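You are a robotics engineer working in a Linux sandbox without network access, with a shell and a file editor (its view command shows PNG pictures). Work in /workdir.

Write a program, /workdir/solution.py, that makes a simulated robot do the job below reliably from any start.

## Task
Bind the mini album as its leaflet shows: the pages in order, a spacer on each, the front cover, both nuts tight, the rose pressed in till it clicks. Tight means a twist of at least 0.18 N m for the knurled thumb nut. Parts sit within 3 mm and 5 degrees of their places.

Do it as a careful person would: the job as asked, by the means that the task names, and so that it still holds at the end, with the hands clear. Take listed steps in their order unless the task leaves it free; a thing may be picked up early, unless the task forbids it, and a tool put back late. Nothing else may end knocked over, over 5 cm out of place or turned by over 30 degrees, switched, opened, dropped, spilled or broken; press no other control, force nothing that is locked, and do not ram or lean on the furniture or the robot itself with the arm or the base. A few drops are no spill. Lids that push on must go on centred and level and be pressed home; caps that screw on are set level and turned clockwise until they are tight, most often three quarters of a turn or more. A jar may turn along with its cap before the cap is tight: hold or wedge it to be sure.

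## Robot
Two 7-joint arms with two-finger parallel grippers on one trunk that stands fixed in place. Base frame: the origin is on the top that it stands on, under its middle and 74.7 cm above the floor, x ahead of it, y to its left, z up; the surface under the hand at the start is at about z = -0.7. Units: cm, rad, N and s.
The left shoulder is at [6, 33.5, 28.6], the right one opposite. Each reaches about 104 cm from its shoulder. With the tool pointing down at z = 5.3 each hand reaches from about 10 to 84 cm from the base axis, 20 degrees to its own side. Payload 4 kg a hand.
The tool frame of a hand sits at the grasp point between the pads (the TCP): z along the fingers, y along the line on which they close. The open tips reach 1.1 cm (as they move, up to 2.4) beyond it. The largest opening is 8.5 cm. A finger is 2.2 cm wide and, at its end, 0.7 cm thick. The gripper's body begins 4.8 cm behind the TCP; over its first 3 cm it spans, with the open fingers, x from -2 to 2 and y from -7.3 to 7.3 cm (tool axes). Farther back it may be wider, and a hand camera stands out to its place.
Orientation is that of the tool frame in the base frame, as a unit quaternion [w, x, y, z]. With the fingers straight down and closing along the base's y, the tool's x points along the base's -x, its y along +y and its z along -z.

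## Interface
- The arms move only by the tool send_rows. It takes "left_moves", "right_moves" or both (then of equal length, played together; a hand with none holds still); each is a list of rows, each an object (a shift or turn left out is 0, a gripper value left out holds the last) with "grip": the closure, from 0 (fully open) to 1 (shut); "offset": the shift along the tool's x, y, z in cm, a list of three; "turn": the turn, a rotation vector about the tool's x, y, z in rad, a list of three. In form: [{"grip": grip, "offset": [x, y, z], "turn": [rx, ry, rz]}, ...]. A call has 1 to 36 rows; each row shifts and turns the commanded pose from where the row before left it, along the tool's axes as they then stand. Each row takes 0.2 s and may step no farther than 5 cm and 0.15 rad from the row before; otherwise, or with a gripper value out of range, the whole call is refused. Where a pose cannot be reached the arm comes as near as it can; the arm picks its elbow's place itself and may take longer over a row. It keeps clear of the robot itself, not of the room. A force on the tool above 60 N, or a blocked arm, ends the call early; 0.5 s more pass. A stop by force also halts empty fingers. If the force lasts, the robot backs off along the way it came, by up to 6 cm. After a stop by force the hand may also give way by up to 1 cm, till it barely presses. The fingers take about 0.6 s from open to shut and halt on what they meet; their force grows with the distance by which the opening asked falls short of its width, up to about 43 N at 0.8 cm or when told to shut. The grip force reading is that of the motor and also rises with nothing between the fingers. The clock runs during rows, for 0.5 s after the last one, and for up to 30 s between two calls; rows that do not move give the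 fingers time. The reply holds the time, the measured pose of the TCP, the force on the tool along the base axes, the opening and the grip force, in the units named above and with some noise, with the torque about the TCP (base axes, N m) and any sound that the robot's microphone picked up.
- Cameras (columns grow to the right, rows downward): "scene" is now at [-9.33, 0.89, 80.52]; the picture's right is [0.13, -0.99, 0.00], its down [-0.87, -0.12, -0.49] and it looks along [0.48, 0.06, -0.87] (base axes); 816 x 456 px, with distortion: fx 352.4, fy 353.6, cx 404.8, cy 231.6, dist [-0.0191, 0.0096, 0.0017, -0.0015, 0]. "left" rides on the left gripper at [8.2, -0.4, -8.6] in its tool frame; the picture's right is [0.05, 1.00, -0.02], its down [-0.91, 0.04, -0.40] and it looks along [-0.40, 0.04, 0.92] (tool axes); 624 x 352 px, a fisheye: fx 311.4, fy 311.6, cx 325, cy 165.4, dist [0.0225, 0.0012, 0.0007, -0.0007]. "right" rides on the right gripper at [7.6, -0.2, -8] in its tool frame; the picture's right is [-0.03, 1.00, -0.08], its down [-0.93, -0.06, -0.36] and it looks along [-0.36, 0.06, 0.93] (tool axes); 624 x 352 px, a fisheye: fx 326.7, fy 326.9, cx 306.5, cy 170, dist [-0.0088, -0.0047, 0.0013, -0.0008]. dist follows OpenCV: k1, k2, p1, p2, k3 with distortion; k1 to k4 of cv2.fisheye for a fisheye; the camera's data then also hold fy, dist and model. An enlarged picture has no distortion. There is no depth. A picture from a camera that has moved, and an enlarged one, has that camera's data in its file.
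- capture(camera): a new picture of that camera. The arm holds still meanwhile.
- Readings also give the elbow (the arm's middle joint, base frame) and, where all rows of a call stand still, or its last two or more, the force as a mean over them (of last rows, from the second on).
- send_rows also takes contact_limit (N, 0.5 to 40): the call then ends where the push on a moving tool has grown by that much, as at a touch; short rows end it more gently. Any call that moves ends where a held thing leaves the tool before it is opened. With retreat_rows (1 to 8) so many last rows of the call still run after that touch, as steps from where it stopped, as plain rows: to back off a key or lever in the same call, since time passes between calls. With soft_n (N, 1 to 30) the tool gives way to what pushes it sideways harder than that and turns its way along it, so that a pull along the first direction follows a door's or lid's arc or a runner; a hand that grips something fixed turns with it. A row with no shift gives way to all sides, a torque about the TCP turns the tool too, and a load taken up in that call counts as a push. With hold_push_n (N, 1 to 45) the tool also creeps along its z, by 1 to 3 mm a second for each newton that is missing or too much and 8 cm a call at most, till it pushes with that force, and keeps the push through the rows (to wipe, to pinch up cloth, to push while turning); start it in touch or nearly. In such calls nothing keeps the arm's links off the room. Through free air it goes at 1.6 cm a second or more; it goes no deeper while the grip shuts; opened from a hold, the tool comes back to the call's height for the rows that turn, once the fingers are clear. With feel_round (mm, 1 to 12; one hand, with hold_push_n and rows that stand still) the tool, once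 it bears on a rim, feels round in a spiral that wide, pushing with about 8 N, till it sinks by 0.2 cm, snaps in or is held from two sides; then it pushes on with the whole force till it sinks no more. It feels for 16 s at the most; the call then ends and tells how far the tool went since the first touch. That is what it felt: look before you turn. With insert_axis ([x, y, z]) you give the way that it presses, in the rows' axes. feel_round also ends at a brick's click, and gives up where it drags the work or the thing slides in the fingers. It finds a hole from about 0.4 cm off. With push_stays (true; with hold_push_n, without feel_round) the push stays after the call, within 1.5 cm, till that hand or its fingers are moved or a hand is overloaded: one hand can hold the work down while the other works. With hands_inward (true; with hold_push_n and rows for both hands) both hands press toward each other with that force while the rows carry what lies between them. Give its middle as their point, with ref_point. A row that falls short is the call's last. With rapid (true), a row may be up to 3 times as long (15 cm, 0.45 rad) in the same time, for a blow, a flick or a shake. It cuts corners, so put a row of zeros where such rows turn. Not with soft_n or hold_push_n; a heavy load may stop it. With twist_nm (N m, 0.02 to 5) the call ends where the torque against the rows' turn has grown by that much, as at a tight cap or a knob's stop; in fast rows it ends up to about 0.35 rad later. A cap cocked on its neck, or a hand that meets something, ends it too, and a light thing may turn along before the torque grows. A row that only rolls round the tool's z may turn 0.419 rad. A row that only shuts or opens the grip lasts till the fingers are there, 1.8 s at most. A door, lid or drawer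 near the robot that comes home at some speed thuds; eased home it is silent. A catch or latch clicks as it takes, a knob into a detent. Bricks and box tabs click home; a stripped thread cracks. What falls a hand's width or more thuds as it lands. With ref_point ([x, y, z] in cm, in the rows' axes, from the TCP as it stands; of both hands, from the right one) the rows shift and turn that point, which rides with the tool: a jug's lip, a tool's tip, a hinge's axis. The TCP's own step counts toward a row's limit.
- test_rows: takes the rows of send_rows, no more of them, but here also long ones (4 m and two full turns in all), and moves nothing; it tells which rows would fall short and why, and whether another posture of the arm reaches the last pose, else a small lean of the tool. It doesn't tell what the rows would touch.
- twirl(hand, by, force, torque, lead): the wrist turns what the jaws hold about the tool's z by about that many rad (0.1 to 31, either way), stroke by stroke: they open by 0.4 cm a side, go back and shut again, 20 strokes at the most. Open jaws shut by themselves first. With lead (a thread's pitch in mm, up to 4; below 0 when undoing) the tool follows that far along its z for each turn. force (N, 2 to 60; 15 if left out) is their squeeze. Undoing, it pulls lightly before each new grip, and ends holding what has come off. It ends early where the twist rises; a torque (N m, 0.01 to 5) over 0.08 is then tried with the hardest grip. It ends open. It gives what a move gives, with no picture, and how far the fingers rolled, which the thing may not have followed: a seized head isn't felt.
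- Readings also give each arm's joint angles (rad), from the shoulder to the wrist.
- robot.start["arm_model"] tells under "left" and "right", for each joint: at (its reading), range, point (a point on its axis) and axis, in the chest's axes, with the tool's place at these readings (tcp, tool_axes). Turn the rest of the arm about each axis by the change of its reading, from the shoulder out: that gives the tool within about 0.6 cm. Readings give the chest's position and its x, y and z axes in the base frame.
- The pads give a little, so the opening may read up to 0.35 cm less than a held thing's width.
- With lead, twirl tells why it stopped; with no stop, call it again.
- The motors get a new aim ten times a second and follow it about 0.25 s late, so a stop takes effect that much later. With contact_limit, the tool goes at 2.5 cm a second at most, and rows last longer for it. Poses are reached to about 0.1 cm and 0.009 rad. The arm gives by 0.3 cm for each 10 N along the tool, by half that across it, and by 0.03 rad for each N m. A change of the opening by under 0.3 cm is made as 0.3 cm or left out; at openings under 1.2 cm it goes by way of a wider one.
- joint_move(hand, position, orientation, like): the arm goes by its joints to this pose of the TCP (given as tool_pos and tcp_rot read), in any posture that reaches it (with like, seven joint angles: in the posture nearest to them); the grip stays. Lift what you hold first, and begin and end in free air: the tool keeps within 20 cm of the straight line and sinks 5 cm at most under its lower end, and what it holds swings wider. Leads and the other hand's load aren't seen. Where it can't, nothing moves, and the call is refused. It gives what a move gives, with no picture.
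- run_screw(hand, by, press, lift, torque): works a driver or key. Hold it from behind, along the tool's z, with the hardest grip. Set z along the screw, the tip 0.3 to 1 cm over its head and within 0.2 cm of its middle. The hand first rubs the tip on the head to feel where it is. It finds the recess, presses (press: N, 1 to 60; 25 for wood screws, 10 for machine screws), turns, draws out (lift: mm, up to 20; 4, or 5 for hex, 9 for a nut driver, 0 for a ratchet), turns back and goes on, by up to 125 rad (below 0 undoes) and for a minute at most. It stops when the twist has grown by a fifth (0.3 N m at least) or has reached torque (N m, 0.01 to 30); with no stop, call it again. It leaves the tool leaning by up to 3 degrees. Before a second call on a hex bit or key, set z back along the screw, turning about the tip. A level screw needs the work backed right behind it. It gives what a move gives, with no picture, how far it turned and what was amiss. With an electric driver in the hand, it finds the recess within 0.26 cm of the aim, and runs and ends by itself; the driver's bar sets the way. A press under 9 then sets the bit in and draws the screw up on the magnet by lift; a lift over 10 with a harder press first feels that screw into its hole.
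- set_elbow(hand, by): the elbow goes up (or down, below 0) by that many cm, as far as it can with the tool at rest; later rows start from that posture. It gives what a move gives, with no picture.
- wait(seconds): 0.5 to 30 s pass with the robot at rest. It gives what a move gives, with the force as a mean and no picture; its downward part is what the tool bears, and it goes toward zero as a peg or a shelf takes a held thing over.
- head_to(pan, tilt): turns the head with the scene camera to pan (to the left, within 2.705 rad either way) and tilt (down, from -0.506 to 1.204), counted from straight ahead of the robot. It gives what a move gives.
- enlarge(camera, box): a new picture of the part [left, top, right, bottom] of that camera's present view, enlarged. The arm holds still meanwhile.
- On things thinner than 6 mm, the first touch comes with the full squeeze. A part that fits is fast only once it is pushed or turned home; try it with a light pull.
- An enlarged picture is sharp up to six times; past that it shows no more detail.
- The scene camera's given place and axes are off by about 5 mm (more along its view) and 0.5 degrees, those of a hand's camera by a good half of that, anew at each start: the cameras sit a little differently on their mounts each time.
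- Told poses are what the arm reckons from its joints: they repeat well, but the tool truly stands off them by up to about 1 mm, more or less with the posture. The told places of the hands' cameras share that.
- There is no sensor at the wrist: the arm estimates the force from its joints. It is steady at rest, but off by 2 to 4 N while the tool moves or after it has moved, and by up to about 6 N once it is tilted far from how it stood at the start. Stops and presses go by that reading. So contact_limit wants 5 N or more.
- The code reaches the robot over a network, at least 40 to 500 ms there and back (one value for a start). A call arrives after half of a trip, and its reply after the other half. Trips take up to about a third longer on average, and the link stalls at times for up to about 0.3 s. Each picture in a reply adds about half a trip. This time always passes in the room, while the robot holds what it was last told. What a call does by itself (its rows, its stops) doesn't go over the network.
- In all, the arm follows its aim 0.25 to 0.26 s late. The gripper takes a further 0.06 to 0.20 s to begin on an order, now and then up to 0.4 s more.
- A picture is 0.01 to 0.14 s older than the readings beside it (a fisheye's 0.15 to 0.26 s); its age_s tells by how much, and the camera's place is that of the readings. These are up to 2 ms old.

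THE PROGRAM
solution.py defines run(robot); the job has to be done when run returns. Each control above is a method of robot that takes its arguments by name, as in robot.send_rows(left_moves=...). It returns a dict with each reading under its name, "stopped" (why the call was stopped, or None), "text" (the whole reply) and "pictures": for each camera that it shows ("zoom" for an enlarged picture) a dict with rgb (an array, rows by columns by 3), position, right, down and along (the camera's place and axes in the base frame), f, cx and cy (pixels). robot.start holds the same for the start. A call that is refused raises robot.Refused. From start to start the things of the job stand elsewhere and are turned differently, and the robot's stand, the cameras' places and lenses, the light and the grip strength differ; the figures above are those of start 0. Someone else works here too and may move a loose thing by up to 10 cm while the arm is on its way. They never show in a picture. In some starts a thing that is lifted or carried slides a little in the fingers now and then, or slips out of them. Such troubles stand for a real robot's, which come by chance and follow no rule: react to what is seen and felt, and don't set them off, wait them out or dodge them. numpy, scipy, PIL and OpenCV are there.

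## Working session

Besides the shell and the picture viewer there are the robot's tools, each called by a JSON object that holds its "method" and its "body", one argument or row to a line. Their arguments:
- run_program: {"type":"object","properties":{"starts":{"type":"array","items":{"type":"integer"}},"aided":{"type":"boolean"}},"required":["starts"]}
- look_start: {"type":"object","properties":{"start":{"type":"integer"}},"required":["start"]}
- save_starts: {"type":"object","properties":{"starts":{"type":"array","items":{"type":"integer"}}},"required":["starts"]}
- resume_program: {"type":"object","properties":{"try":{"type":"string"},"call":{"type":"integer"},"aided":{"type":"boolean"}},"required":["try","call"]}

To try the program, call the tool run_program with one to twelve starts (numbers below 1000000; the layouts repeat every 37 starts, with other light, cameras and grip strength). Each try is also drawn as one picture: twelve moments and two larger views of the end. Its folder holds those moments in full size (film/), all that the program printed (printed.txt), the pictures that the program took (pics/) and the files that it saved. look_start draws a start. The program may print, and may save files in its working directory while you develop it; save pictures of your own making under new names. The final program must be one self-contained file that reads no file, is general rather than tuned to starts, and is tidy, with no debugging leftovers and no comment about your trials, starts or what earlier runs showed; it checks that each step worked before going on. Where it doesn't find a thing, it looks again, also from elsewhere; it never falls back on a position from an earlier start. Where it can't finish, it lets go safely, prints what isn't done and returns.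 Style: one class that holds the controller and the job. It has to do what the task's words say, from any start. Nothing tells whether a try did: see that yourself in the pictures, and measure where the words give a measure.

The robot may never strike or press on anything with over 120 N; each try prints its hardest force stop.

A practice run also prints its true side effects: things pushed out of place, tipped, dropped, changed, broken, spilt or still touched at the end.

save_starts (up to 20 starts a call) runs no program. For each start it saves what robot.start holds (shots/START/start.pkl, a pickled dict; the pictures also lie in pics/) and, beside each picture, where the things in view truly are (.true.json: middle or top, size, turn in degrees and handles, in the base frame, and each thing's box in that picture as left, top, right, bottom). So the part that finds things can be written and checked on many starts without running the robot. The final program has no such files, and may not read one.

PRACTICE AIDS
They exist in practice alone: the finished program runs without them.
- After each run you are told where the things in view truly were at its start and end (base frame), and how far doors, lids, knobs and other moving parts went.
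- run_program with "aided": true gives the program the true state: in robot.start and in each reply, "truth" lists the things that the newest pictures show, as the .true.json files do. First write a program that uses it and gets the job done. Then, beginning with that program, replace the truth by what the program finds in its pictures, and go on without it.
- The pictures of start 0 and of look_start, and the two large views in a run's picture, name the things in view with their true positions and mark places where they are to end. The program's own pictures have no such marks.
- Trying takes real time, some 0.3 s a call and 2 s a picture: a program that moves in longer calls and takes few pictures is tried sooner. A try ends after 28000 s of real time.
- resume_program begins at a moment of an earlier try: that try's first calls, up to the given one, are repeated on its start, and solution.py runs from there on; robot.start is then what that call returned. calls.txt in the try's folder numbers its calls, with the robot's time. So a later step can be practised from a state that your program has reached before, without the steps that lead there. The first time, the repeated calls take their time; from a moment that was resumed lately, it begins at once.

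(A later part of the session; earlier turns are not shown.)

```bash
cd /workdir && grep -E "FORCED|REFUSED|plan" runs/039_*/log.txt | cut -c1-220 | head -60
```

```text
runs/039_start173/log.txt:  61   96.7  plan 1  right cost 4.9 side 1.57 lean 0.00 shift -0.0 turn 0.00 [-4.5  33.2  -0.04] [-0.001 -0.004 -0.004]
runs/039_start173/log.txt:  94  146.5  plan 5  right cost 7.6 side 0.00 lean 0.00 shift 0.0 turn 0.00 [ -5.23 -35.94   0.17] [ 0.005  0.012 -0.027]
runs/039_start173/log.txt: 126  191.0  plan 1  left cost 2.5 side 1.57 lean 0.00 shift -0.0 turn 0.00 [ 8.67 17.39 -0.19] [ 0.004 -0.001 -0.006]
runs/039_start173/log.txt: 139  212.6  FORCED drop of orange page 0.65 [ 4.41 11.09  8.5 ] [-0.065 -0.025 -0.022]
runs/039_start173/log.txt: 152  233.2  FORCED search v41 [('orange page', '1.00')] [([4.6, 5.8, 4.3], 65)]
runs/039_start173/log.txt: 152  233.2  plan 1  right cost 93.4 side 0.00 lean 0.80 shift -1.0 turn 0.00 [5.17 5.83 4.27] [ 0.042  1.14  -0.069]
runs/039_start173/log.txt: 158  247.3  FORCED ROOM -0.9 ball 10
runs/039_start173/log.txt: 161  249.6  FORCED ROOM -0.3 ball 10
runs/039_start173/log.txt: 163  253.3  FORCED ROOM 0.5 ball 10
runs/039_start173/log.txt: 171  271.4  plan 1  right cost 14.2 side 0.00 lean 0.00 shift 0.0 turn 0.00 [ 8.34 18.3   0.65] [-0.    -0.001  0.002]
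runs/039_start173/log.txt: 205  317.9  plan 4  right cost 7.8 side 3.14 lean 0.00 shift -0.0 turn 3.14 [  8.09 -36.86   0.4 ] [-0.01   0.013 -0.025]
runs/039_start173/log.txt: 239  368.3  plan 1  left cost 3.5 side 1.57 lean 0.00 shift -0.0 turn 0.00 [  8.49 -18.99  -0.3 ] [ 0.006 -0.002 -0.004]
runs/039_start173/log.txt: 275  418.1  plan 3  right cost 5.0 side 0.00 lean 0.00 shift 0.0 turn 0.00 [ -6.41 -40.47   0.24] [ 0.011  0.014 -0.132]
runs/039_start173/log.txt: 307  461.5  plan 1  left cost 3.3 side 1.57 lean 0.00 shift -0.0 turn 0.00 [ 8.8  33.25 -0.2 ] [ 0.    -0.003 -0.007]
runs/039_start173/log.txt: 340  506.3  plan 2  right cost 6.4 side 3.14 lean 0.00 shift -0.0 turn 3.14 [  7.86 -41.32   0.4 ] [0.005 0.013 0.057]
runs/039_start173/log.txt: 372  554.8  plan 1  right cost 2.4 side 1.57 lean 0.00 shift -0.0 turn 0.00 [-4.4  17.41 -0.25] [-0.    -0.004 -0.005]
runs/039_start173/log.txt: 404  598.3  plan 1  right cost 6.5 side 0.00 lean 0.00 shift 0.0 turn 0.00 [  7.88 -46.22   0.17] [0.004 0.012 0.242]
runs/039_start173/log.txt: 436  644.1  plan 1  left cost 2.8 side 1.57 lean 0.00 shift -0.0 turn 0.00 [ -4.13 -18.43  -0.3 ] [ 0.006  0.008 -0.024]
runs/039_start173/log.txt: 469  687.7  plan 2  right cost 3.7 side -0.79 lean 0.00 shift 0.0 turn 0.00 [ -0.93 -44.37   0.82] [-0.002 -0.001 -0.002]
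runs/039_start173/log.txt: 562  882.8  plan 1  right cost 3.9 side -0.79 lean 0.00 shift 0.0 turn 0.00 [ -7.44 -44.33   0.82] [-0.001 -0.001 -0.002]
runs/039_start173/log.txt: 679 1109.9  plan 1  right cost 4.4 side 3.14 lean 0.00 shift -0.0 turn 0.00 [10.85  0.45  1.08] [-0.003 -0.001 -0.005]
runs/039_start183/log.txt:  61   97.6  plan 1  right cost 4.6 side 1.57 lean 0.00 shift -0.0 turn 0.00 [-5.   37.19  1.77] [ 0.005 -0.011  0.008]
runs/039_start183/log.txt:  94  147.5  plan 5  right cost 7.5 side 0.00 lean 0.00 shift 0.0 turn 0.00 [ -6.21 -36.59   1.03] [-0.001 -0.017  0.039]
runs/039_start183/log.txt: 126  193.3  plan 1  left cost 2.0 side 1.57 lean 0.00 shift -0.0 turn 0.00 [ 8.9  20.54  1.72] [ 0.009 -0.009  0.009]
runs/039_start183/log.txt: 139  215.5  FORCED drop of orange page 0.64 [ 4.28 12.11  8.91] [0.005 0.123 0.01 ]
runs/039_start183/log.txt: 152  234.7  FORCED search v41 [('orange page', '1.00')] [([5.3, 7.1, 4.3], 59)]
runs/039_start183/log.txt: 152  234.7  plan 1  right cost 88.8 side 0.00 lean 0.80 shift -1.0 turn 0.00 [5.17 7.22 4.23] [-0.021  1.037  0.033]
runs/039_start183/log.txt: 158  249.0  FORCED ROOM -0.1 ball 10
runs/039_start183/log.txt: 161  251.3  FORCED ROOM 0.1 ball 10
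runs/039_start183/log.txt: 171  273.4  plan 1  right cost 15.5 side 3.14 lean 0.00 shift 0.0 turn 0.00 [ 8.84 19.17  0.67] [-0.     0.001  0.002]
runs/039_start183/log.txt: 205  329.7  plan 4  right cost 7.5 side 3.14 lean 0.00 shift -0.0 turn 0.00 [ 11.74 -34.46   0.75] [-0.006 -0.026  0.213]
runs/039_start183/log.txt: 241  377.4  plan 1  right cost 2.0 side 1.57 lean 0.00 shift -0.0 turn 0.00 [  9.34 -17.88   1.37] [ 0.007 -0.01   0.009]
runs/039_start183/log.txt: 273  422.0  plan 3  right cost 4.6 side 0.00 lean 0.00 shift 0.0 turn 0.00 [ -5.28 -40.62   0.86] [-0.006 -0.019 -0.025]
runs/039_start183/log.txt: 306  467.2  plan 1  left cost 2.9 side 1.57 lean 0.00 shift -0.0 turn 0.00 [ 8.73 37.3   1.75] [ 0.005 -0.01   0.009]
runs/039_start183/log.txt: 338  512.1  plan 2  right cost 6.3 side 3.14 lean 0.00 shift -0.0 turn 3.14 [ 11.45 -39.79   0.66] [-0.007 -0.026  0.251]
runs/039_start183/log.txt: 370  561.9  plan 1  right cost 2.1 side 1.57 lean 0.00 shift -0.0 turn 0.00 [-4.83 20.41  1.52] [ 0.004 -0.013  0.008]
runs/039_start183/log.txt: 402  605.6  plan 1  right cost 6.8 side 0.00 lean 0.00 shift 0.0 turn 0.00 [  8.55 -46.43   0.77] [-0.008 -0.019 -0.044]
runs/039_start183/log.txt: 434  648.6  plan 1  left cost 2.7 side 1.57 lean 0.00 shift -0.0 turn 0.00 [ -3.09 -18.09   1.72] [ 0.007 -0.006  0.028]
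runs/039_start183/log.txt: 468  696.5  plan 2  right cost 3.9 side -1.57 lean 0.00 shift 0.0 turn 0.00 [ -3.88 -44.56   0.87] [-0.006 -0.005 -0.   ]
runs/039_start183/log.txt: 543  851.7  plan 1  right cost 4.1 side -0.79 lean 0.00 shift 0.0 turn 1.57 [ -8.47 -48.52   0.87] [-0.006 -0.005 -0.   ]
runs/039_start183/log.txt: 644 1037.8  plan 1  right cost 4.1 side 3.14 lean 0.00 shift -0.0 turn 0.00 [12.72  2.76  1.15] [-0.    -0.002  0.   ]
runs/039_start186/log.txt:  58  114.6  plan 1  left cost 3.6 side 1.57 lean 0.00 shift -0.0 turn 0.00 [-3.68 33.86 -0.01] [-0.006 -0.007 -0.007]
runs/039_start186/log.txt:  90  170.8  plan 3  right cost 12.0 side 3.14 lean 0.00 shift -0.0 turn 3.14 [  8.97 -36.06   0.43] [0.002 0.004 0.364]
runs/039_start186/log.txt: 123  241.8  plan 1  left cost 1.9 side 1.57 lean 0.00 shift -0.0 turn 0.00 [ 9.58 17.65  0.02] [-0.001 -0.006 -0.006]
runs/039_start186/log.txt: 136  267.9  FORCED drop of orange page 0.67 [ 3.73 10.86  8.49] [-0.076 -0.011  0.021]
runs/039_start186/log.txt: 142  277.4  FORCED search v36 [('orange page', '0.97')] [([5.2, 5.2, 4.0], 59)]
runs/039_start186/log.txt: 142  277.4  plan 1  left cost 132.2 side 1.57 lean 0.00 shift -0.0 turn 0.00 [ 0.81 -0.89 -0.35] [-0.006 -0.004 -0.006]
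runs/039_start186/log.txt: 155  307.3  FORCED search v42 [('orange page', '1.00')] [([5.2, 5.2, 4.0], 59)]
runs/039_start186/log.txt: 155  307.3  plan 1  left cost 88.7 side 0.00 lean 0.80 shift -1.0 turn 0.00 [5.16 5.26 4.11] [-0.006  1.022  0.009]
runs/039_start186/log.txt: 163  330.7  FORCED ROOM -0.1 ball 10
runs/039_start186/log.txt: 166  334.1  FORCED ROOM 0.3 ball 10
runs/039_start186/log.txt: 179  363.1  plan 1  right cost 14.0 side 3.14 lean 0.00 shift 0.0 turn 0.00 [ 8.59 18.62  0.61] [-0.001  0.    -0.001]
runs/039_start186/log.txt: 212  430.2  plan 2  right cost 10.3 side 3.14 lean 0.00 shift -0.0 turn 0.00 [  9.06 -41.29   0.35] [ 0.007 -0.003 -0.007]
runs/039_start186/log.txt: 247  492.6  plan 1  right cost 2.9 side 1.57 lean 0.00 shift -0.0 turn 0.00 [  9.32 -19.53   0.1 ] [-0.002 -0.005 -0.008]
runs/039_start186/log.txt: 280  551.1  plan 1  right cost 7.3 side 3.14 lean 0.00 shift -0.0 turn 3.14 [ 10.12 -45.26   0.42] [0.002 0.002 0.034]
runs/039_start186/log.txt: 313  615.6  plan 1  left cost 3.8 side 1.57 lean 0.00 shift -0.0 turn 0.00 [ 9.69 33.82 -0.04] [-0.005 -0.006 -0.007]
runs/039_start186/log.txt: 346  674.2  plan 2  left cost 178.2 side 0.00 lean 0.15 shift -0.1 turn 0.00 [-4.26 -4.43  0.86] [0.064 0.045 1.561]
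runs/039_start186/log.txt: 353  698.1  plan 1  left cost 4.3 side 0.00 lean 0.00 shift 0.0 turn 0.00 [-6.18 -4.3   4.82] [0.108 0.127 1.544]
runs/039_start186/log.txt: 366  738.4  plan 2  right cost 13.5 side 0.00 lean -0.15 shift 0.1 turn 0.00 [ -4.05 -36.26   0.51] [-0.004 -0.002 -0.144]
runs/039_start186/log.txt: 399  797.7  plan 1  right cost 2.2 side 1.57 lean 0.00 shift -0.0 turn 0.00 [-3.66 17.7  -0.12] [-0.005 -0.006 -0.009]
```

{"method": "run_program", "body": {
  "starts": [248,249,250,251,252,253,254,255,256,257,258,259]
}}

```text
start 248: the program ran to its end; ended at 1150 s after 634 calls; force stops 0; side effects: none; picture: runs/040_start248/film.png
truly, at the start (base frame, cm): red album page middle [31.6, 46.8, 1.7], turned -92.0 degrees; spine spacer middle [41.5, -20.1, 0.8], turned 76.0 degrees; orange album page middle [44.5, 30.0, 1.7], turned -92.0 degrees; spine spacer middle [42.0, -24.9, 0.8], turned -95.0 degrees; green album page middle [43.1, -7.5, 1.7], turned -92.0 degrees; spine spacer middle [40.4, -30.4, 0.8], turned -79.0 degrees; blue album page middle [45.1, 46.3, 1.7], turned -92.0 degrees; spine spacer middle [29.0, -19.3, 0.8], turned 77.0 degrees; purple album page middle [31.0, 30.5, 1.7], turned -92.0 degrees; spine spacer middle [29.7, -24.2, 0.8], turned -85.0 degrees; album front cover middle [29.6, -7.8, 1.8], turned -91.0 degrees; knurled thumb nut middle [30.9, -29.9, 1.0], turned 80.0 degrees; knurled thumb nut middle [23.6, -29.1, 1.0], turned 53.0 degrees; resin rose middle [46.9, 17.9, 1.4], turned -92.0 degrees; light box leaflet middle [62.8, -12.0, 13.4], turned -92.0 degrees; album leaflet middle [63.9, 37.8, 13.4], turned -92.0 degrees
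truly, at the end (base frame, cm): red album page middle [35.2, 11.5, 1.3], turned -92.0 degrees; spine spacer middle [35.4, 16.9, 1.3], turned 88.0 degrees; orange album page middle [35.2, 11.5, 2.3], turned -92.0 degrees; spine spacer middle [35.5, 16.9, 4.4], turned -92.0 degrees; green album page middle [35.2, 11.5, 3.3], turned -92.0 degrees; spine spacer middle [35.4, 16.9, 5.4], turned -92.0 degrees; blue album page middle [35.2, 11.5, 4.3], turned -92.0 degrees; spine spacer middle [35.4, 16.9, 2.4], turned 88.0 degrees; purple album page middle [35.2, 11.5, 5.3], turned -92.0 degrees; spine spacer middle [35.4, 16.9, 3.4], turned -92.0 degrees; album front cover middle [35.2, 11.5, 6.5], turned -92.0 degrees; knurled thumb nut middle [32.0, 17.0, 6.8], turned 34.0 degrees; knurled thumb nut middle [38.8, 16.8, 6.8], turned 25.0 degrees; resin rose middle [34.4, 10.2, 7.4], turned -92.0 degrees
The album is bound.

start 249: the program ran to its end; ended at 1226 s after 641 calls; force stops 0; side effects: none; picture: runs/040_start249/film.png
truly, at the start (base frame, cm): red album page middle [23.0, 27.0, 1.4], turned -85.0 degrees; spine spacer middle [43.6, -35.0, 0.6], turned 89.0 degrees; orange album page middle [37.6, 12.3, 1.4], turned -85.0 degrees; spine spacer middle [43.6, -40.4, 0.6], turned 97.0 degrees; green album page middle [40.9, -24.2, 1.4], turned -85.0 degrees; spine spacer middle [42.1, -47.6, 0.6], turned -60.0 degrees; blue album page middle [36.1, 28.2, 1.4], turned -85.0 degrees; spine spacer middle [29.6, -36.5, 0.6], turned 94.0 degrees; purple album page middle [24.4, 11.1, 1.4], turned -85.0 degrees; spine spacer middle [29.0, -42.7, 0.6], turned -95.0 degrees; album front cover middle [28.8, -24.6, 1.5], turned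 -85.0 degrees; knurled thumb nut middle [34.4, -48.6, 0.7], turned 52.0 degrees; knurled thumb nut middle [24.3, -46.3, 0.7], turned 134.0 degrees; resin rose middle [41.4, 0.8, 1.1], turned -85.0 degrees; light box leaflet middle [61.2, -26.5, 11.6], turned -85.0 degrees; album leaflet middle [55.6, 18.9, 11.6], turned -87.0 degrees
truly, at the end (base frame, cm): red album page middle [30.8, -6.8, 1.0], turned -85.0 degrees; spine spacer middle [30.4, -1.5, 1.1], turned 95.0 degrees; orange album page middle [30.8, -6.8, 1.9], turned -85.0 degrees; spine spacer middle [30.4, -1.5, 3.1], turned -85.0 degrees; green album page middle [30.8, -6.8, 2.9], turned -85.0 degrees; spine spacer middle [30.4, -1.5, 4.1], turned 95.0 degrees; blue album page middle [30.8, -6.8, 4.0], turned -85.0 degrees; spine spacer middle [30.4, -1.5, 5.1], turned 95.0 degrees; purple album page middle [30.8, -6.8, 5.0], turned -85.0 degrees; spine spacer middle [30.4, -1.6, 2.1], turned -85.0 degrees; album front cover middle [30.9, -6.8, 6.1], turned -85.0 degrees; knurled thumb nut middle [27.1, -1.8, 6.4], turned -139.0 degrees; knurled thumb nut middle [33.6, -1.2, 6.4], turned -147.0 degrees; resin rose middle [30.2, -8.2, 6.9], turned -86.0 degrees
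Trying again: the nut is no longer where it was.
The album is bound.

start 250: the program ran to its end; ended at 1200 s after 674 calls; force stops 0; side effects: none; picture: runs/040_start250/film.png
truly, at the start (base frame, cm): red album page middle [17.1, 47.9, 1.2], turned -82.0 degrees; spine spacer middle [40.6, -14.3, 0.3], turned 91.0 degrees; orange album page middle [32.9, 33.4, 1.2], turned -82.0 degrees; spine spacer middle [39.6, -21.2, 0.3], turned 100.0 degrees; green album page middle [38.3, -4.1, 1.2], turned -82.0 degrees; spine spacer middle [40.0, -27.8, 0.3], turned -73.0 degrees; blue album page middle [30.6, 49.8, 1.2], turned -82.0 degrees; spine spacer middle [24.7, -18.5, 0.3], turned 110.0 degrees; purple album page middle [19.5, 31.5, 1.2], turned -82.0 degrees; spine spacer middle [27.2, -22.9, 0.3], turned 98.0 degrees; album front cover middle [24.8, -6.0, 1.3], turned -82.0 degrees; knurled thumb nut middle [30.0, -27.0, 0.5], turned 76.0 degrees; knurled thumb nut middle [25.5, -28.9, 0.5], turned 46.0 degrees; resin rose middle [37.6, 21.8, 0.8], turned -82.0 degrees; album leaflet middle [51.5, 39.7, 11.7], turned -82.0 degrees; light box leaflet middle [58.4, -4.8, 11.7], turned -82.0 degrees
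truly, at the end (base frame, cm): red album page middle [27.0, 13.5, 0.8], turned -82.0 degrees; spine spacer middle [26.2, 18.8, 0.9], turned 98.0 degrees; orange album page middle [27.0, 13.4, 1.8], turned -82.0 degrees; spine spacer middle [26.3, 18.8, 4.0], turned 98.0 degrees; green album page middle [27.0, 13.4, 2.8], turned -82.0 degrees; spine spacer middle [26.2, 18.8, 5.0], turned -82.0 degrees; blue album page middle [26.9, 13.3, 3.8], turned -82.0 degrees; spine spacer middle [26.2, 18.8, 1.9], turned 98.0 degrees; purple album page middle [27.0, 13.4, 4.9], turned -82.0 degrees; spine spacer middle [26.2, 18.8, 2.9], turned 98.0 degrees; album front cover middle [27.0, 13.3, 6.0], turned -82.0 degrees; knurled thumb nut middle [22.9, 18.3, 6.4], turned 155.0 degrees; knurled thumb nut middle [29.6, 19.3, 6.4], turned 126.0 degrees; resin rose middle [26.4, 11.9, 6.9], turned -85.0 degrees
Trying again: the spacer has slipped out of the fingers.
Trying again: the rose is no longer where it was.
The album is bound.

start 251: the program ran to its end; ended at 1307 s after 695 calls; force stops 0; side effects: none; picture: runs/040_start251/film.png
truly, at the start (base frame, cm): red album page middle [22.7, 29.4, 1.2], turned -85.0 degrees; spine spacer middle [41.2, -34.8, 0.4], turned 96.0 degrees; orange album page middle [37.6, 14.4, 1.2], turned -85.0 degrees; spine spacer middle [42.3, -38.6, 0.4], turned -86.0 degrees; green album page middle [41.0, -22.8, 1.2], turned -85.0 degrees; spine spacer middle [42.5, -43.9, 0.4], turned -85.0 degrees; blue album page middle [36.0, 30.6, 1.2], turned -85.0 degrees; spine spacer middle [27.2, -36.7, 0.4], turned 94.0 degrees; purple album page middle [24.2, 13.2, 1.2], turned -85.0 degrees; spine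 spacer middle [29.3, -40.7, 0.4], turned 95.0 degrees; album front cover middle [26.1, -25.6, 1.3], turned 171.0 degrees; knurled thumb nut middle [30.3, -45.9, 0.5], turned -107.0 degrees; knurled thumb nut middle [24.6, -47.5, 0.5], turned -25.0 degrees; resin rose middle [41.5, 2.8, 0.9], turned -85.0 degrees; album leaflet middle [56.2, 24.1, 12.0], turned -85.0 degrees; album work board middle [32.6, -4.8, -0.1], turned -85.0 degrees
truly, at the end (base frame, cm): red album page middle [30.7, -5.0, 0.8], turned -85.0 degrees; spine spacer middle [30.2, 0.3, 0.9], turned 95.0 degrees; orange album page middle [30.7, -5.1, 1.7], turned -85.0 degrees; spine spacer middle [30.3, 0.3, 1.9], turned 95.0 degrees; green album page middle [30.7, -5.1, 2.8], turned -85.0 degrees; spine spacer middle [30.3, 0.3, 2.9], turned 95.0 degrees; blue album page middle [30.8, -5.0, 3.8], turned -85.0 degrees; spine spacer middle [30.3, 0.3, 4.9], turned 95.0 degrees; purple album page middle [30.8, -5.1, 4.8], turned -85.0 degrees; spine spacer middle [30.2, 0.3, 3.9], turned 95.0 degrees; album front cover middle [30.8, -5.1, 6.0], turned -85.0 degrees; knurled thumb nut middle [26.9, 0.0, 6.3], turned -24.0 degrees; knurled thumb nut middle [33.6, 0.6, 6.3], turned -125.0 degrees; resin rose middle [30.1, -6.5, 6.8], turned -85.0 degrees
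Trying again: the spacer has slipped out of the fingers.
The album is bound.

start 252: the program ran to its end; ended at 998 s after 645 calls; force stops 0; side effects: none; picture: runs/040_start252/film.png
truly, at the start (base frame, cm): red album page middle [36.5, 38.1, 1.7], turned -100.0 degrees; spine spacer middle [38.6, -29.3, 0.8], turned -76.0 degrees; orange album page middle [47.1, 19.5, 1.7], turned -100.0 degrees; spine spacer middle [40.0, -33.9, 0.8], turned -93.0 degrees; green album page middle [40.6, -17.8, 1.7], turned -100.0 degrees; spine spacer middle [36.5, -40.6, 0.8], turned 72.0 degrees; blue album page middle [49.9, 35.8, 1.7], turned -100.0 degrees; spine spacer middle [25.2, -27.0, 0.8], turned 80.0 degrees; purple album page middle [33.7, 21.8, 1.7], turned -100.0 degrees; spine spacer middle [24.3, -32.2, 0.8], turned -124.0 degrees; album front cover middle [27.2, -15.5, 1.8], turned -103.0 degrees; knurled thumb nut middle [28.8, -38.6, 1.0], turned -140.0 degrees; knurled thumb nut middle [20.6, -35.3, 1.0], turned 108.0 degrees; resin rose middle [47.9, 7.1, 1.3], turned -100.0 degrees; light box leaflet middle [59.5, -24.7, 13.4], turned -100.0 degrees; album leaflet middle [67.2, 19.7, 13.4], turned -100.0 degrees
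truly, at the end (base frame, cm): red album page middle [35.3, 2.3, 1.2], turned -100.0 degrees; spine spacer middle [36.3, 7.7, 2.4], turned -100.0 degrees; orange album page middle [35.3, 2.2, 2.3], turned -100.0 degrees; spine spacer middle [36.3, 7.6, 4.4], turned -100.0 degrees; green album page middle [35.3, 2.2, 3.3], turned -100.0 degrees; spine spacer middle [36.2, 7.6, 5.5], turned 80.0 degrees; blue album page middle [35.3, 2.2, 4.3], turned -100.0 degrees; spine spacer middle [36.2, 7.6, 1.3], turned 80.0 degrees; purple album page middle [35.3, 2.2, 5.4], turned -100.0 degrees; spine spacer middle [36.3, 7.6, 3.4], turned -100.0 degrees; album front cover middle [35.3, 2.2, 6.5], turned -100.0 degrees; knurled thumb nut middle [39.6, 7.1, 6.8], turned 162.0 degrees; knurled thumb nut middle [32.9, 8.3, 6.8], turned 50.0 degrees; resin rose middle [34.3, 1.0, 7.4], turned -101.0 degrees
The album is bound.

start 253: the program ran to its end; ended at 1156 s after 671 calls; force stops 0; side effects: none; picture: runs/040_start253/film.png
truly, at the start (base frame, cm): red album page middle [36.1, 37.6, 1.5], turned -100.0 degrees; spine spacer middle [38.7, -30.4, 0.7], turned 97.0 degrees; orange album page middle [46.7, 18.7, 1.5], turned -100.0 degrees; spine spacer middle [37.5, -36.4, 0.7], turned 90.0 degrees; green album page middle [39.8, -18.9, 1.5], turned -100.0 degrees; spine spacer middle [34.9, -41.6, 0.7], turned 80.0 degrees; blue album page middle [49.6, 35.2, 1.5], turned -100.0 degrees; spine spacer middle [25.5, -28.3, 0.7], turned 77.0 degrees; purple album page middle [33.1, 21.2, 1.5], turned -100.0 degrees; spine spacer middle [22.3, -31.8, 0.7], turned -110.0 degrees; album front cover middle [27.6, -16.7, 1.6], turned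 -103.0 degrees; knurled thumb nut middle [26.0, -37.5, 0.8], turned -124.0 degrees; knurled thumb nut middle [16.8, -36.9, 0.8], turned 141.0 degrees; resin rose middle [47.4, 6.2, 1.2], turned -100.0 degrees; light box leaflet middle [58.6, -25.7, 13.0], turned -100.0 degrees; album leaflet middle [66.6, 18.6, 13.0], turned -100.0 degrees
truly, at the end (base frame, cm): red album page middle [34.6, 1.4, 1.1], turned -100.0 degrees; spine spacer middle [35.6, 6.8, 2.2], turned 79.0 degrees; orange album page middle [34.6, 1.5, 2.1], turned -101.0 degrees; spine spacer middle [35.6, 6.8, 4.3], turned -101.0 degrees; green album page middle [34.5, 1.5, 3.2], turned -101.0 degrees; spine spacer middle [35.6, 6.8, 5.4], turned -101.0 degrees; blue album page middle [34.5, 1.4, 4.2], turned -101.0 degrees; spine spacer middle [35.5, 6.8, 1.2], turned 80.0 degrees; purple album page middle [34.6, 1.5, 5.2], turned -101.0 degrees; spine spacer middle [35.6, 6.8, 3.3], turned -101.0 degrees; album front cover middle [34.6, 1.4, 6.4], turned -101.0 degrees; knurled thumb nut middle [32.2, 7.5, 6.7], turned 179.0 degrees; knurled thumb nut middle [38.9, 6.2, 6.7], turned 84.0 degrees; resin rose middle [33.6, 0.2, 7.3], turned -101.0 degrees
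The album is bound.

start 254: the program ran to its end; ended at 1063 s after 665 calls; force stops 0; side effects: none; picture: runs/040_start254/film.png
truly, at the start (base frame, cm): red album page middle [34.1, 39.7, 1.4], turned -97.0 degrees; spine spacer middle [39.8, -26.3, 0.5], turned -99.0 degrees; orange album page middle [45.6, 21.4, 1.4], turned -97.0 degrees; spine spacer middle [37.8, -35.1, 0.5], turned 65.0 degrees; green album page middle [40.7, -16.5, 1.4], turned -97.0 degrees; spine spacer middle [37.9, -40.1, 0.5], turned 77.0 degrees; blue album page middle [47.7, 37.9, 1.4], turned -97.0 degrees; spine spacer middle [23.7, -26.0, 0.5], turned -82.0 degrees; purple album page middle [32.0, 23.2, 1.4], turned -97.0 degrees; spine spacer middle [22.8, -32.1, 0.5], turned 72.0 degrees; album front cover middle [27.1, -14.8, 1.5], turned -97.0 degrees; knurled thumb nut middle [29.5, -37.6, 0.7], turned -55.0 degrees; knurled thumb nut middle [19.7, -36.5, 0.7], turned 104.0 degrees; resin rose middle [46.9, 8.9, 1.0], turned -97.0 degrees; light box leaflet middle [59.8, -22.4, 12.9], turned -97.0 degrees; album back cover middle [34.4, 3.6, 3.6], turned -97.0 degrees
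truly, at the end (base frame, cm): red album page middle [34.5, 3.5, 0.9], turned -98.0 degrees; spine spacer middle [35.1, 8.9, 1.0], turned -98.0 degrees; orange album page middle [34.5, 3.5, 2.0], turned -98.0 degrees; spine spacer middle [35.2, 9.0, 4.2], turned 82.0 degrees; green album page middle [34.4, 3.6, 3.0], turned -98.0 degrees; spine spacer middle [35.2, 9.0, 5.2], turned 82.0 degrees; blue album page middle [34.5, 3.5, 4.0], turned -98.0 degrees; spine spacer middle [35.2, 8.9, 2.1], turned -98.0 degrees; purple album page middle [34.4, 3.5, 5.1], turned -98.0 degrees; spine spacer middle [35.2, 9.0, 3.1], turned 82.0 degrees; album front cover middle [34.5, 3.5, 6.3], turned -98.0 degrees; knurled thumb nut middle [38.6, 8.5, 6.6], turned -170.0 degrees; knurled thumb nut middle [31.7, 9.4, 6.6], turned -12.0 degrees; resin rose middle [33.5, 2.2, 7.2], turned -98.0 degrees
Trying again: the front cover has slipped out of the fingers.
Trying again: the front cover has slipped out of the fingers.
The album is bound.

start 255: the program ran to its end; ended at 1076 s after 642 calls; force stops 0; side effects: none; picture: runs/040_start255/film.png
truly, at the start (base frame, cm): red album page middle [28.4, 45.1, 1.2], turned -89.0 degrees; spine spacer middle [43.0, -20.6, 0.4], turned 104.0 degrees; orange album page middle [42.5, 28.4, 1.2], turned -89.0 degrees; spine spacer middle [45.3, -27.4, 0.4], turned -82.0 degrees; green album page middle [43.0, -10.2, 1.2], turned -89.0 degrees; spine spacer middle [43.1, -34.3, 0.4], turned 101.0 degrees; blue album page middle [42.3, 45.3, 1.2], turned -89.0 degrees; spine spacer middle [30.8, -22.7, 0.4], turned 91.0 degrees; purple album page middle [28.6, 28.3, 1.2], turned -89.0 degrees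; spine spacer middle [28.1, -28.5, 0.4], turned 79.0 degrees; album front cover middle [30.4, -10.6, 1.3], turned -91.0 degrees; knurled thumb nut middle [32.0, -34.9, 0.5], turned -69.0 degrees; knurled thumb nut middle [23.0, -34.0, 0.5], turned -4.0 degrees; resin rose middle [45.6, 16.1, 0.9], turned -89.0 degrees; album leaflet middle [62.6, 33.5, 13.2], turned -89.0 degrees; light box leaflet middle [62.6, -13.1, 13.2], turned -89.0 degrees
truly, at the end (base frame, cm): red album page middle [33.9, 9.0, 0.8], turned -89.0 degrees; spine spacer middle [33.9, 14.5, 0.9], turned 91.0 degrees; orange album page middle [33.8, 9.0, 1.8], turned -89.0 degrees; spine spacer middle [33.9, 14.5, 4.1], turned -90.0 degrees; green album page middle [33.9, 9.0, 2.8], turned -89.0 degrees; spine spacer middle [33.8, 14.5, 5.1], turned -90.0 degrees; blue album page middle [33.9, 9.0, 3.9], turned -90.0 degrees; spine spacer middle [33.9, 14.5, 1.9], turned 91.0 degrees; purple album page middle [33.9, 9.0, 5.0], turned -89.0 degrees; spine spacer middle [33.8, 14.5, 3.0], turned 90.0 degrees; album front cover middle [33.9, 8.9, 6.2], turned -90.0 degrees; knurled thumb nut middle [30.3, 14.5, 6.5], turned -37.0 degrees; knurled thumb nut middle [37.3, 14.6, 6.5], turned 12.0 degrees; resin rose middle [33.1, 7.5, 7.1], turned -90.0 degrees
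Trying again: joint_move was refused: it found no way there; nothing moved.
The album is bound.

start 256: the program ran to its end; ended at 1119 s after 660 calls; force stops 0; side effects: none; picture: runs/040_start256/film.png
truly, at the start (base frame, cm): red album page middle [31.2, 41.4, 1.6], turned -98.0 degrees; spine spacer middle [35.1, -25.7, 0.8], turned 106.0 degrees; orange album page middle [42.2, 23.4, 1.6], turned -98.0 degrees; spine spacer middle [34.7, -30.2, 0.8], turned -82.0 degrees; green album page middle [37.0, -13.6, 1.6], turned -98.0 degrees; spine spacer middle [35.6, -34.7, 0.8], turned 94.0 degrees; blue album page middle [44.5, 39.6, 1.6], turned -98.0 degrees; spine spacer middle [20.2, -23.4, 0.8], turned 97.0 degrees; purple album page middle [28.9, 25.3, 1.6], turned -98.0 degrees; spine spacer middle [21.1, -29.3, 0.8], turned -93.0 degrees; album front cover middle [24.9, -10.5, 1.7], turned -101.0 degrees; knurled thumb nut middle [21.5, -34.3, 0.9], turned -104.0 degrees; knurled thumb nut middle [15.8, -33.0, 0.9], turned 16.0 degrees; resin rose middle [43.4, 11.2, 1.3], turned -98.0 degrees; light box leaflet middle [56.1, -20.1, 12.8], turned -98.0 degrees; album leaflet middle [61.8, 25.3, 12.8], turned -100.0 degrees
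truly, at the end (base frame, cm): red album page middle [31.1, 6.1, 1.2], turned -99.0 degrees; spine spacer middle [31.8, 11.4, 2.3], turned 81.0 degrees; orange album page middle [31.1, 6.1, 2.2], turned -98.0 degrees; spine spacer middle [31.9, 11.4, 4.4], turned -99.0 degrees; green album page middle [31.0, 6.1, 3.2], turned -99.0 degrees; spine spacer middle [31.8, 11.4, 5.4], turned -98.0 degrees; blue album page middle [31.0, 6.1, 4.2], turned -99.0 degrees; spine spacer middle [31.8, 11.4, 1.3], turned 81.0 degrees; purple album page middle [31.0, 6.1, 5.3], turned -99.0 degrees; spine spacer middle [31.8, 11.4, 3.3], turned -99.0 degrees; album front cover middle [31.1, 6.1, 6.4], turned -99.0 degrees; knurled thumb nut middle [28.5, 11.9, 6.7], turned 108.0 degrees; knurled thumb nut middle [35.1, 10.9, 6.7], turned 139.0 degrees; resin rose middle [30.1, 4.9, 7.3], turned -98.0 degrees
Trying again: the spacer is no longer where it was.
The album is bound.

start 257: the program ran to its end; ended at 1023 s after 669 calls; force stops 0; side effects: none; picture: runs/040_start257/film.png
truly, at the start (base frame, cm): red album page middle [24.4, 28.6, 1.2], turned -81.0 degrees; spine spacer middle [50.0, -34.2, 0.4], turned 110.0 degrees; orange album page middle [40.5, 14.1, 1.2], turned -81.0 degrees; spine spacer middle [50.4, -39.5, 0.4], turned -68.0 degrees; green album page middle [46.4, -23.8, 1.2], turned -81.0 degrees; spine spacer middle [48.6, -46.5, 0.4], turned 95.0 degrees; blue album page middle [38.0, 30.6, 1.2], turned -81.0 degrees; spine spacer middle [32.9, -39.1, 0.4], turned 100.0 degrees; purple album page middle [26.9, 12.0, 1.2], turned -81.0 degrees; spine spacer middle [34.2, -42.8, 0.4], turned -84.0 degrees; album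 front cover middle [34.5, -25.8, 1.3], turned -80.0 degrees; knurled thumb nut middle [36.1, -46.3, 0.5], turned -166.0 degrees; knurled thumb nut middle [32.2, -50.9, 0.5], turned 6.0 degrees; resin rose middle [45.3, 2.4, 0.9], turned -81.0 degrees; album back cover middle [34.7, -6.2, 3.5], turned -81.0 degrees; album work board middle [36.6, -5.9, -0.1], turned -81.0 degrees
truly, at the end (base frame, cm): red album page middle [34.8, -6.2, 0.8], turned -82.0 degrees; spine spacer middle [34.0, -0.7, 3.0], turned 98.0 degrees; orange album page middle [34.7, -6.2, 1.8], turned -82.0 degrees; spine spacer middle [34.0, -0.7, 4.0], turned -82.0 degrees; green album page middle [34.7, -6.2, 2.8], turned -82.0 degrees; spine spacer middle [33.9, -0.8, 5.1], turned 98.0 degrees; blue album page middle [34.8, -6.2, 3.9], turned -82.0 degrees; spine spacer middle [34.0, -0.8, 0.9], turned 99.0 degrees; purple album page middle [34.8, -6.2, 4.9], turned -82.0 degrees; spine spacer middle [33.9, -0.8, 1.9], turned -82.0 degrees; album front cover middle [34.8, -6.2, 6.1], turned -82.0 degrees; knurled thumb nut middle [30.5, -1.2, 6.5], turned 179.0 degrees; knurled thumb nut middle [37.3, -0.2, 6.5], turned -14.0 degrees; resin rose middle [34.2, -7.7, 7.0], turned -82.0 degrees
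Trying again: the blue page has slipped out of the fingers.
The album is bound.

start 258: the program ran to its end; ended at 1115 s after 635 calls; force stops 0; side effects: none; picture: runs/040_start258/film.png
truly, at the start (base frame, cm): red album page middle [27.4, 45.4, 2.0], turned -93.0 degrees; spine spacer middle [37.3, -18.9, 1.2], turned 80.0 degrees; orange album page middle [39.9, 28.4, 2.0], turned -93.0 degrees; spine spacer middle [35.5, -25.5, 1.2], turned 82.0 degrees; green album page middle [37.9, -8.9, 2.0], turned -93.0 degrees; spine spacer middle [36.7, -32.3, 1.2], turned -83.0 degrees; blue album page middle [40.8, 44.7, 2.0], turned -93.0 degrees; spine spacer middle [24.9, -20.0, 1.2], turned 78.0 degrees; purple album page middle [26.5, 29.1, 2.0], turned -93.0 degrees; spine spacer middle [23.4, -26.0, 1.2], turned 77.0 degrees; album front cover middle [25.3, -7.9, 2.1], turned -85.0 degrees; knurled thumb nut middle [26.2, -31.9, 1.3], turned -79.0 degrees; knurled thumb nut middle [18.5, -32.2, 1.3], turned 179.0 degrees; resin rose middle [42.1, 16.3, 1.7], turned -93.0 degrees; album leaflet middle [58.8, 31.9, 12.2], turned -91.0 degrees; light box leaflet middle [57.5, -13.8, 12.2], turned -93.0 degrees
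truly, at the end (base frame, cm): red album page middle [30.3, 10.2, 1.6], turned -93.0 degrees; spine spacer middle [30.6, 15.5, 1.7], turned 86.0 degrees; orange album page middle [30.3, 10.2, 2.5], turned -93.0 degrees; spine spacer middle [30.7, 15.5, 4.7], turned 87.0 degrees; green album page middle [30.3, 10.2, 3.6], turned -93.0 degrees; spine spacer middle [30.7, 15.5, 5.7], turned 86.0 degrees; blue album page middle [30.3, 10.1, 4.6], turned -93.0 degrees; spine spacer middle [30.6, 15.5, 2.7], turned 87.0 degrees; purple album page middle [30.3, 10.2, 5.6], turned -94.0 degrees; album front cover middle [30.3, 10.1, 6.8], turned -94.0 degrees; knurled thumb nut middle [27.2, 15.7, 7.1], turned 64.0 degrees; knurled thumb nut middle [33.9, 15.3, 7.1], turned 53.0 degrees; resin rose middle [29.5, 8.8, 7.6], turned -94.0 degrees
The album is bound.

start 259: the program ran to its end; ended at 1205 s after 653 calls; force stops 0; side effects: none; picture: runs/040_start259/film.png
truly, at the start (base frame, cm): red album page middle [33.1, 42.1, 1.3], turned -99.0 degrees; spine spacer middle [36.1, -20.2, 0.5], turned 79.0 degrees; orange album page middle [43.5, 24.5, 1.3], turned -99.0 degrees; spine spacer middle [35.8, -27.9, 0.5], turned 79.0 degrees; green album page middle [37.9, -11.1, 1.3], turned -99.0 degrees; spine spacer middle [33.7, -32.8, 0.5], turned 82.0 degrees; blue album page middle [45.9, 40.0, 1.3], turned -99.0 degrees; spine spacer middle [24.8, -20.4, 0.5], turned -108.0 degrees; purple album page middle [30.7, 26.5, 1.3], turned -99.0 degrees; spine spacer middle [23.6, -25.6, 0.5], turned 88.0 degrees; album front cover middle [25.1, -9.6, 1.4], turned -90.0 degrees; knurled thumb nut middle [25.1, -33.1, 0.6], turned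 -128.0 degrees; knurled thumb nut middle [20.2, -30.5, 0.6], turned 24.0 degrees; resin rose middle [44.5, 12.7, 1.0], turned -99.0 degrees; light box leaflet middle [57.1, -18.6, 13.3], turned -99.0 degrees; album leaflet middle [63.4, 27.2, 13.3], turned -99.0 degrees
truly, at the end (base frame, cm): red album page middle [32.5, 8.0, 0.9], turned -99.0 degrees; spine spacer middle [33.4, 13.1, 1.0], turned 81.0 degrees; orange album page middle [32.6, 8.0, 1.8], turned -99.0 degrees; spine spacer middle [33.3, 13.1, 3.9], turned 81.0 degrees; green album page middle [32.6, 8.0, 2.8], turned -99.0 degrees; spine spacer middle [33.4, 13.1, 4.9], turned 81.0 degrees; blue album page middle [32.5, 8.0, 3.8], turned -99.0 degrees; spine spacer middle [33.4, 13.1, 1.9], turned -99.0 degrees; purple album page middle [32.5, 8.0, 4.8], turned -99.0 degrees; spine spacer middle [33.3, 13.1, 2.9], turned 81.0 degrees; album front cover middle [32.6, 8.0, 5.9], turned -99.0 degrees; knurled thumb nut middle [36.5, 12.6, 6.2], turned 104.0 degrees; knurled thumb nut middle [30.2, 13.6, 6.2], turned -16.0 degrees; resin rose middle [31.6, 6.8, 6.7], turned -99.0 degrees
The album is bound.
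```

View /workdir/runs/040_start258/film.png

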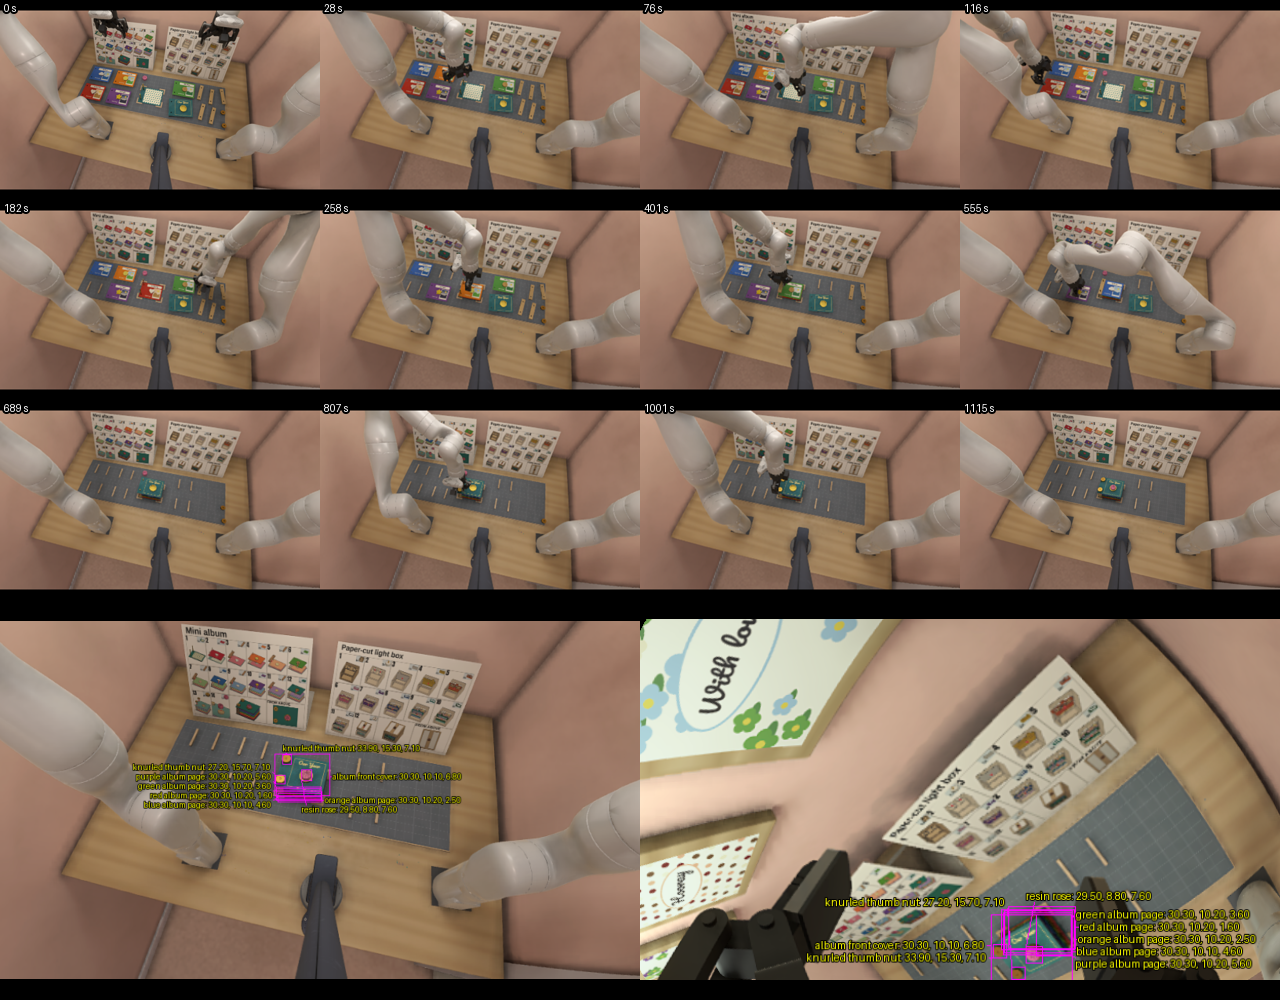

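```bash
cd /workdir && diff <(cat src/[a-z]_*.py) solution.py && echo same && ls runs/040_start258 runs/040_start258/film && ls runs/040_start258/pics | tail -8 && tail -45 runs/040_start258/calls.txt | cut -c1-260; ls dev
```

```text
same
runs/040_start258:
calls.txt
film
film.png
pics
printed.txt
solution.py

runs/040_start258/film:
00_0s.png
01_28s.png
02_76s.png
03_116s.png
04_182s.png
05_258s.png
06_401s.png
07_555s.png
08_689s.png
09_807s.png
10_1001s.png
11_1115s.png
672_zoom.json
672_zoom.png
674_zoom.json
674_zoom.png
677_zoom.json
677_zoom.png
689_zoom.json
689_zoom.png
591 1049.1 s send_rows
592 1050.2 s send_rows
593 1051.3 s send_rows
594 1052.4 s send_rows
595 1053.9 s send_rows
596 1055.2 s wait
597 1055.4 s enlarge
598 1059.1 s joint_move
599 1059.3 s enlarge
600 1065.8 s joint_move
601 1069.5 s joint_move
602 1070.5 s send_rows
603 1071.8 s wait
604 1072.1 s enlarge
605 1074.5 s send_rows
606 1077.9 s send_rows
607 1079.1 s wait
608 1079.3 s enlarge
609 1080.6 s send_rows
610 1082.8 s send_rows
611 1084.1 s send_rows
612 1086.7 s send_rows
613 1088.4 s joint_move
614 1089.6 s wait
615 1089.9 s enlarge
616 1091.3 s wait
617 1091.5 s enlarge
618 1093.3 s send_rows
619 1094.6 s wait
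620 1094.8 s enlarge
621 1096.0 s send_rows
622 1098.2 s send_rows
623 1099.9 s send_rows
624 1100.8 s send_rows
625 1101.7 s send_rows
626 1102.7 s send_rows
627 1103.6 s send_rows
628 1104.7 s send_rows
629 1106.0 s send_rows
630 1107.5 s send_rows
631 1108.8 s wait
632 1109.0 s enlarge
633 1110.1 s send_rows
634 1111.0 s send_rows
635 1114.6 s joint_move
C0.pkl
C0r.pkl
CL.pkl
CR.pkl
a.png
askew.pkl
b.png
base.py
c1.py
c2.py
c3.py
c4.py
c5.py
cam.py
dims.py
drop.py
drop2.py
drop3.py
drop4.py
e1.py
e2.py
ed.py
f1.py
f2.py
f3.py
f4.py
f5.py
full.py
hem.py
hook.py
k1.py
k10.py
k11.py
k12.py
k13.py
k2.py
k3.py
k4.py
k5.py
k6.py
k7.py
k8.py
k9.pkl
k9.py
l1.py
lg.sh
lib.py
m.png
m.py
m1.py
m2.py
marg.py
mk.py
mont.py
nonut.py
o.py
odd.py
q.py
rose1.py
show.py
solution_v1_clean.py
solution_v2_clean.py
solution_v3_clean.py
solution_v4_clean.py
src_bak1
src_bak10
src_bak11
src_bak2
src_bak3
src_bak4
src_bak5
src_bak6
src_bak7
src_bak8
src_bak9
t.py
t10.py
t10x.py
t2.py
t20.py
t21.py
t22.py
t23.py
t3.py
t30.py
t31.pkl
t31.py
t32.py
t33.py
t4.py
t5.py
t6.py
t7.py
t8.py
t9.py
tip.py
up.py
x1.py
x2.py
```

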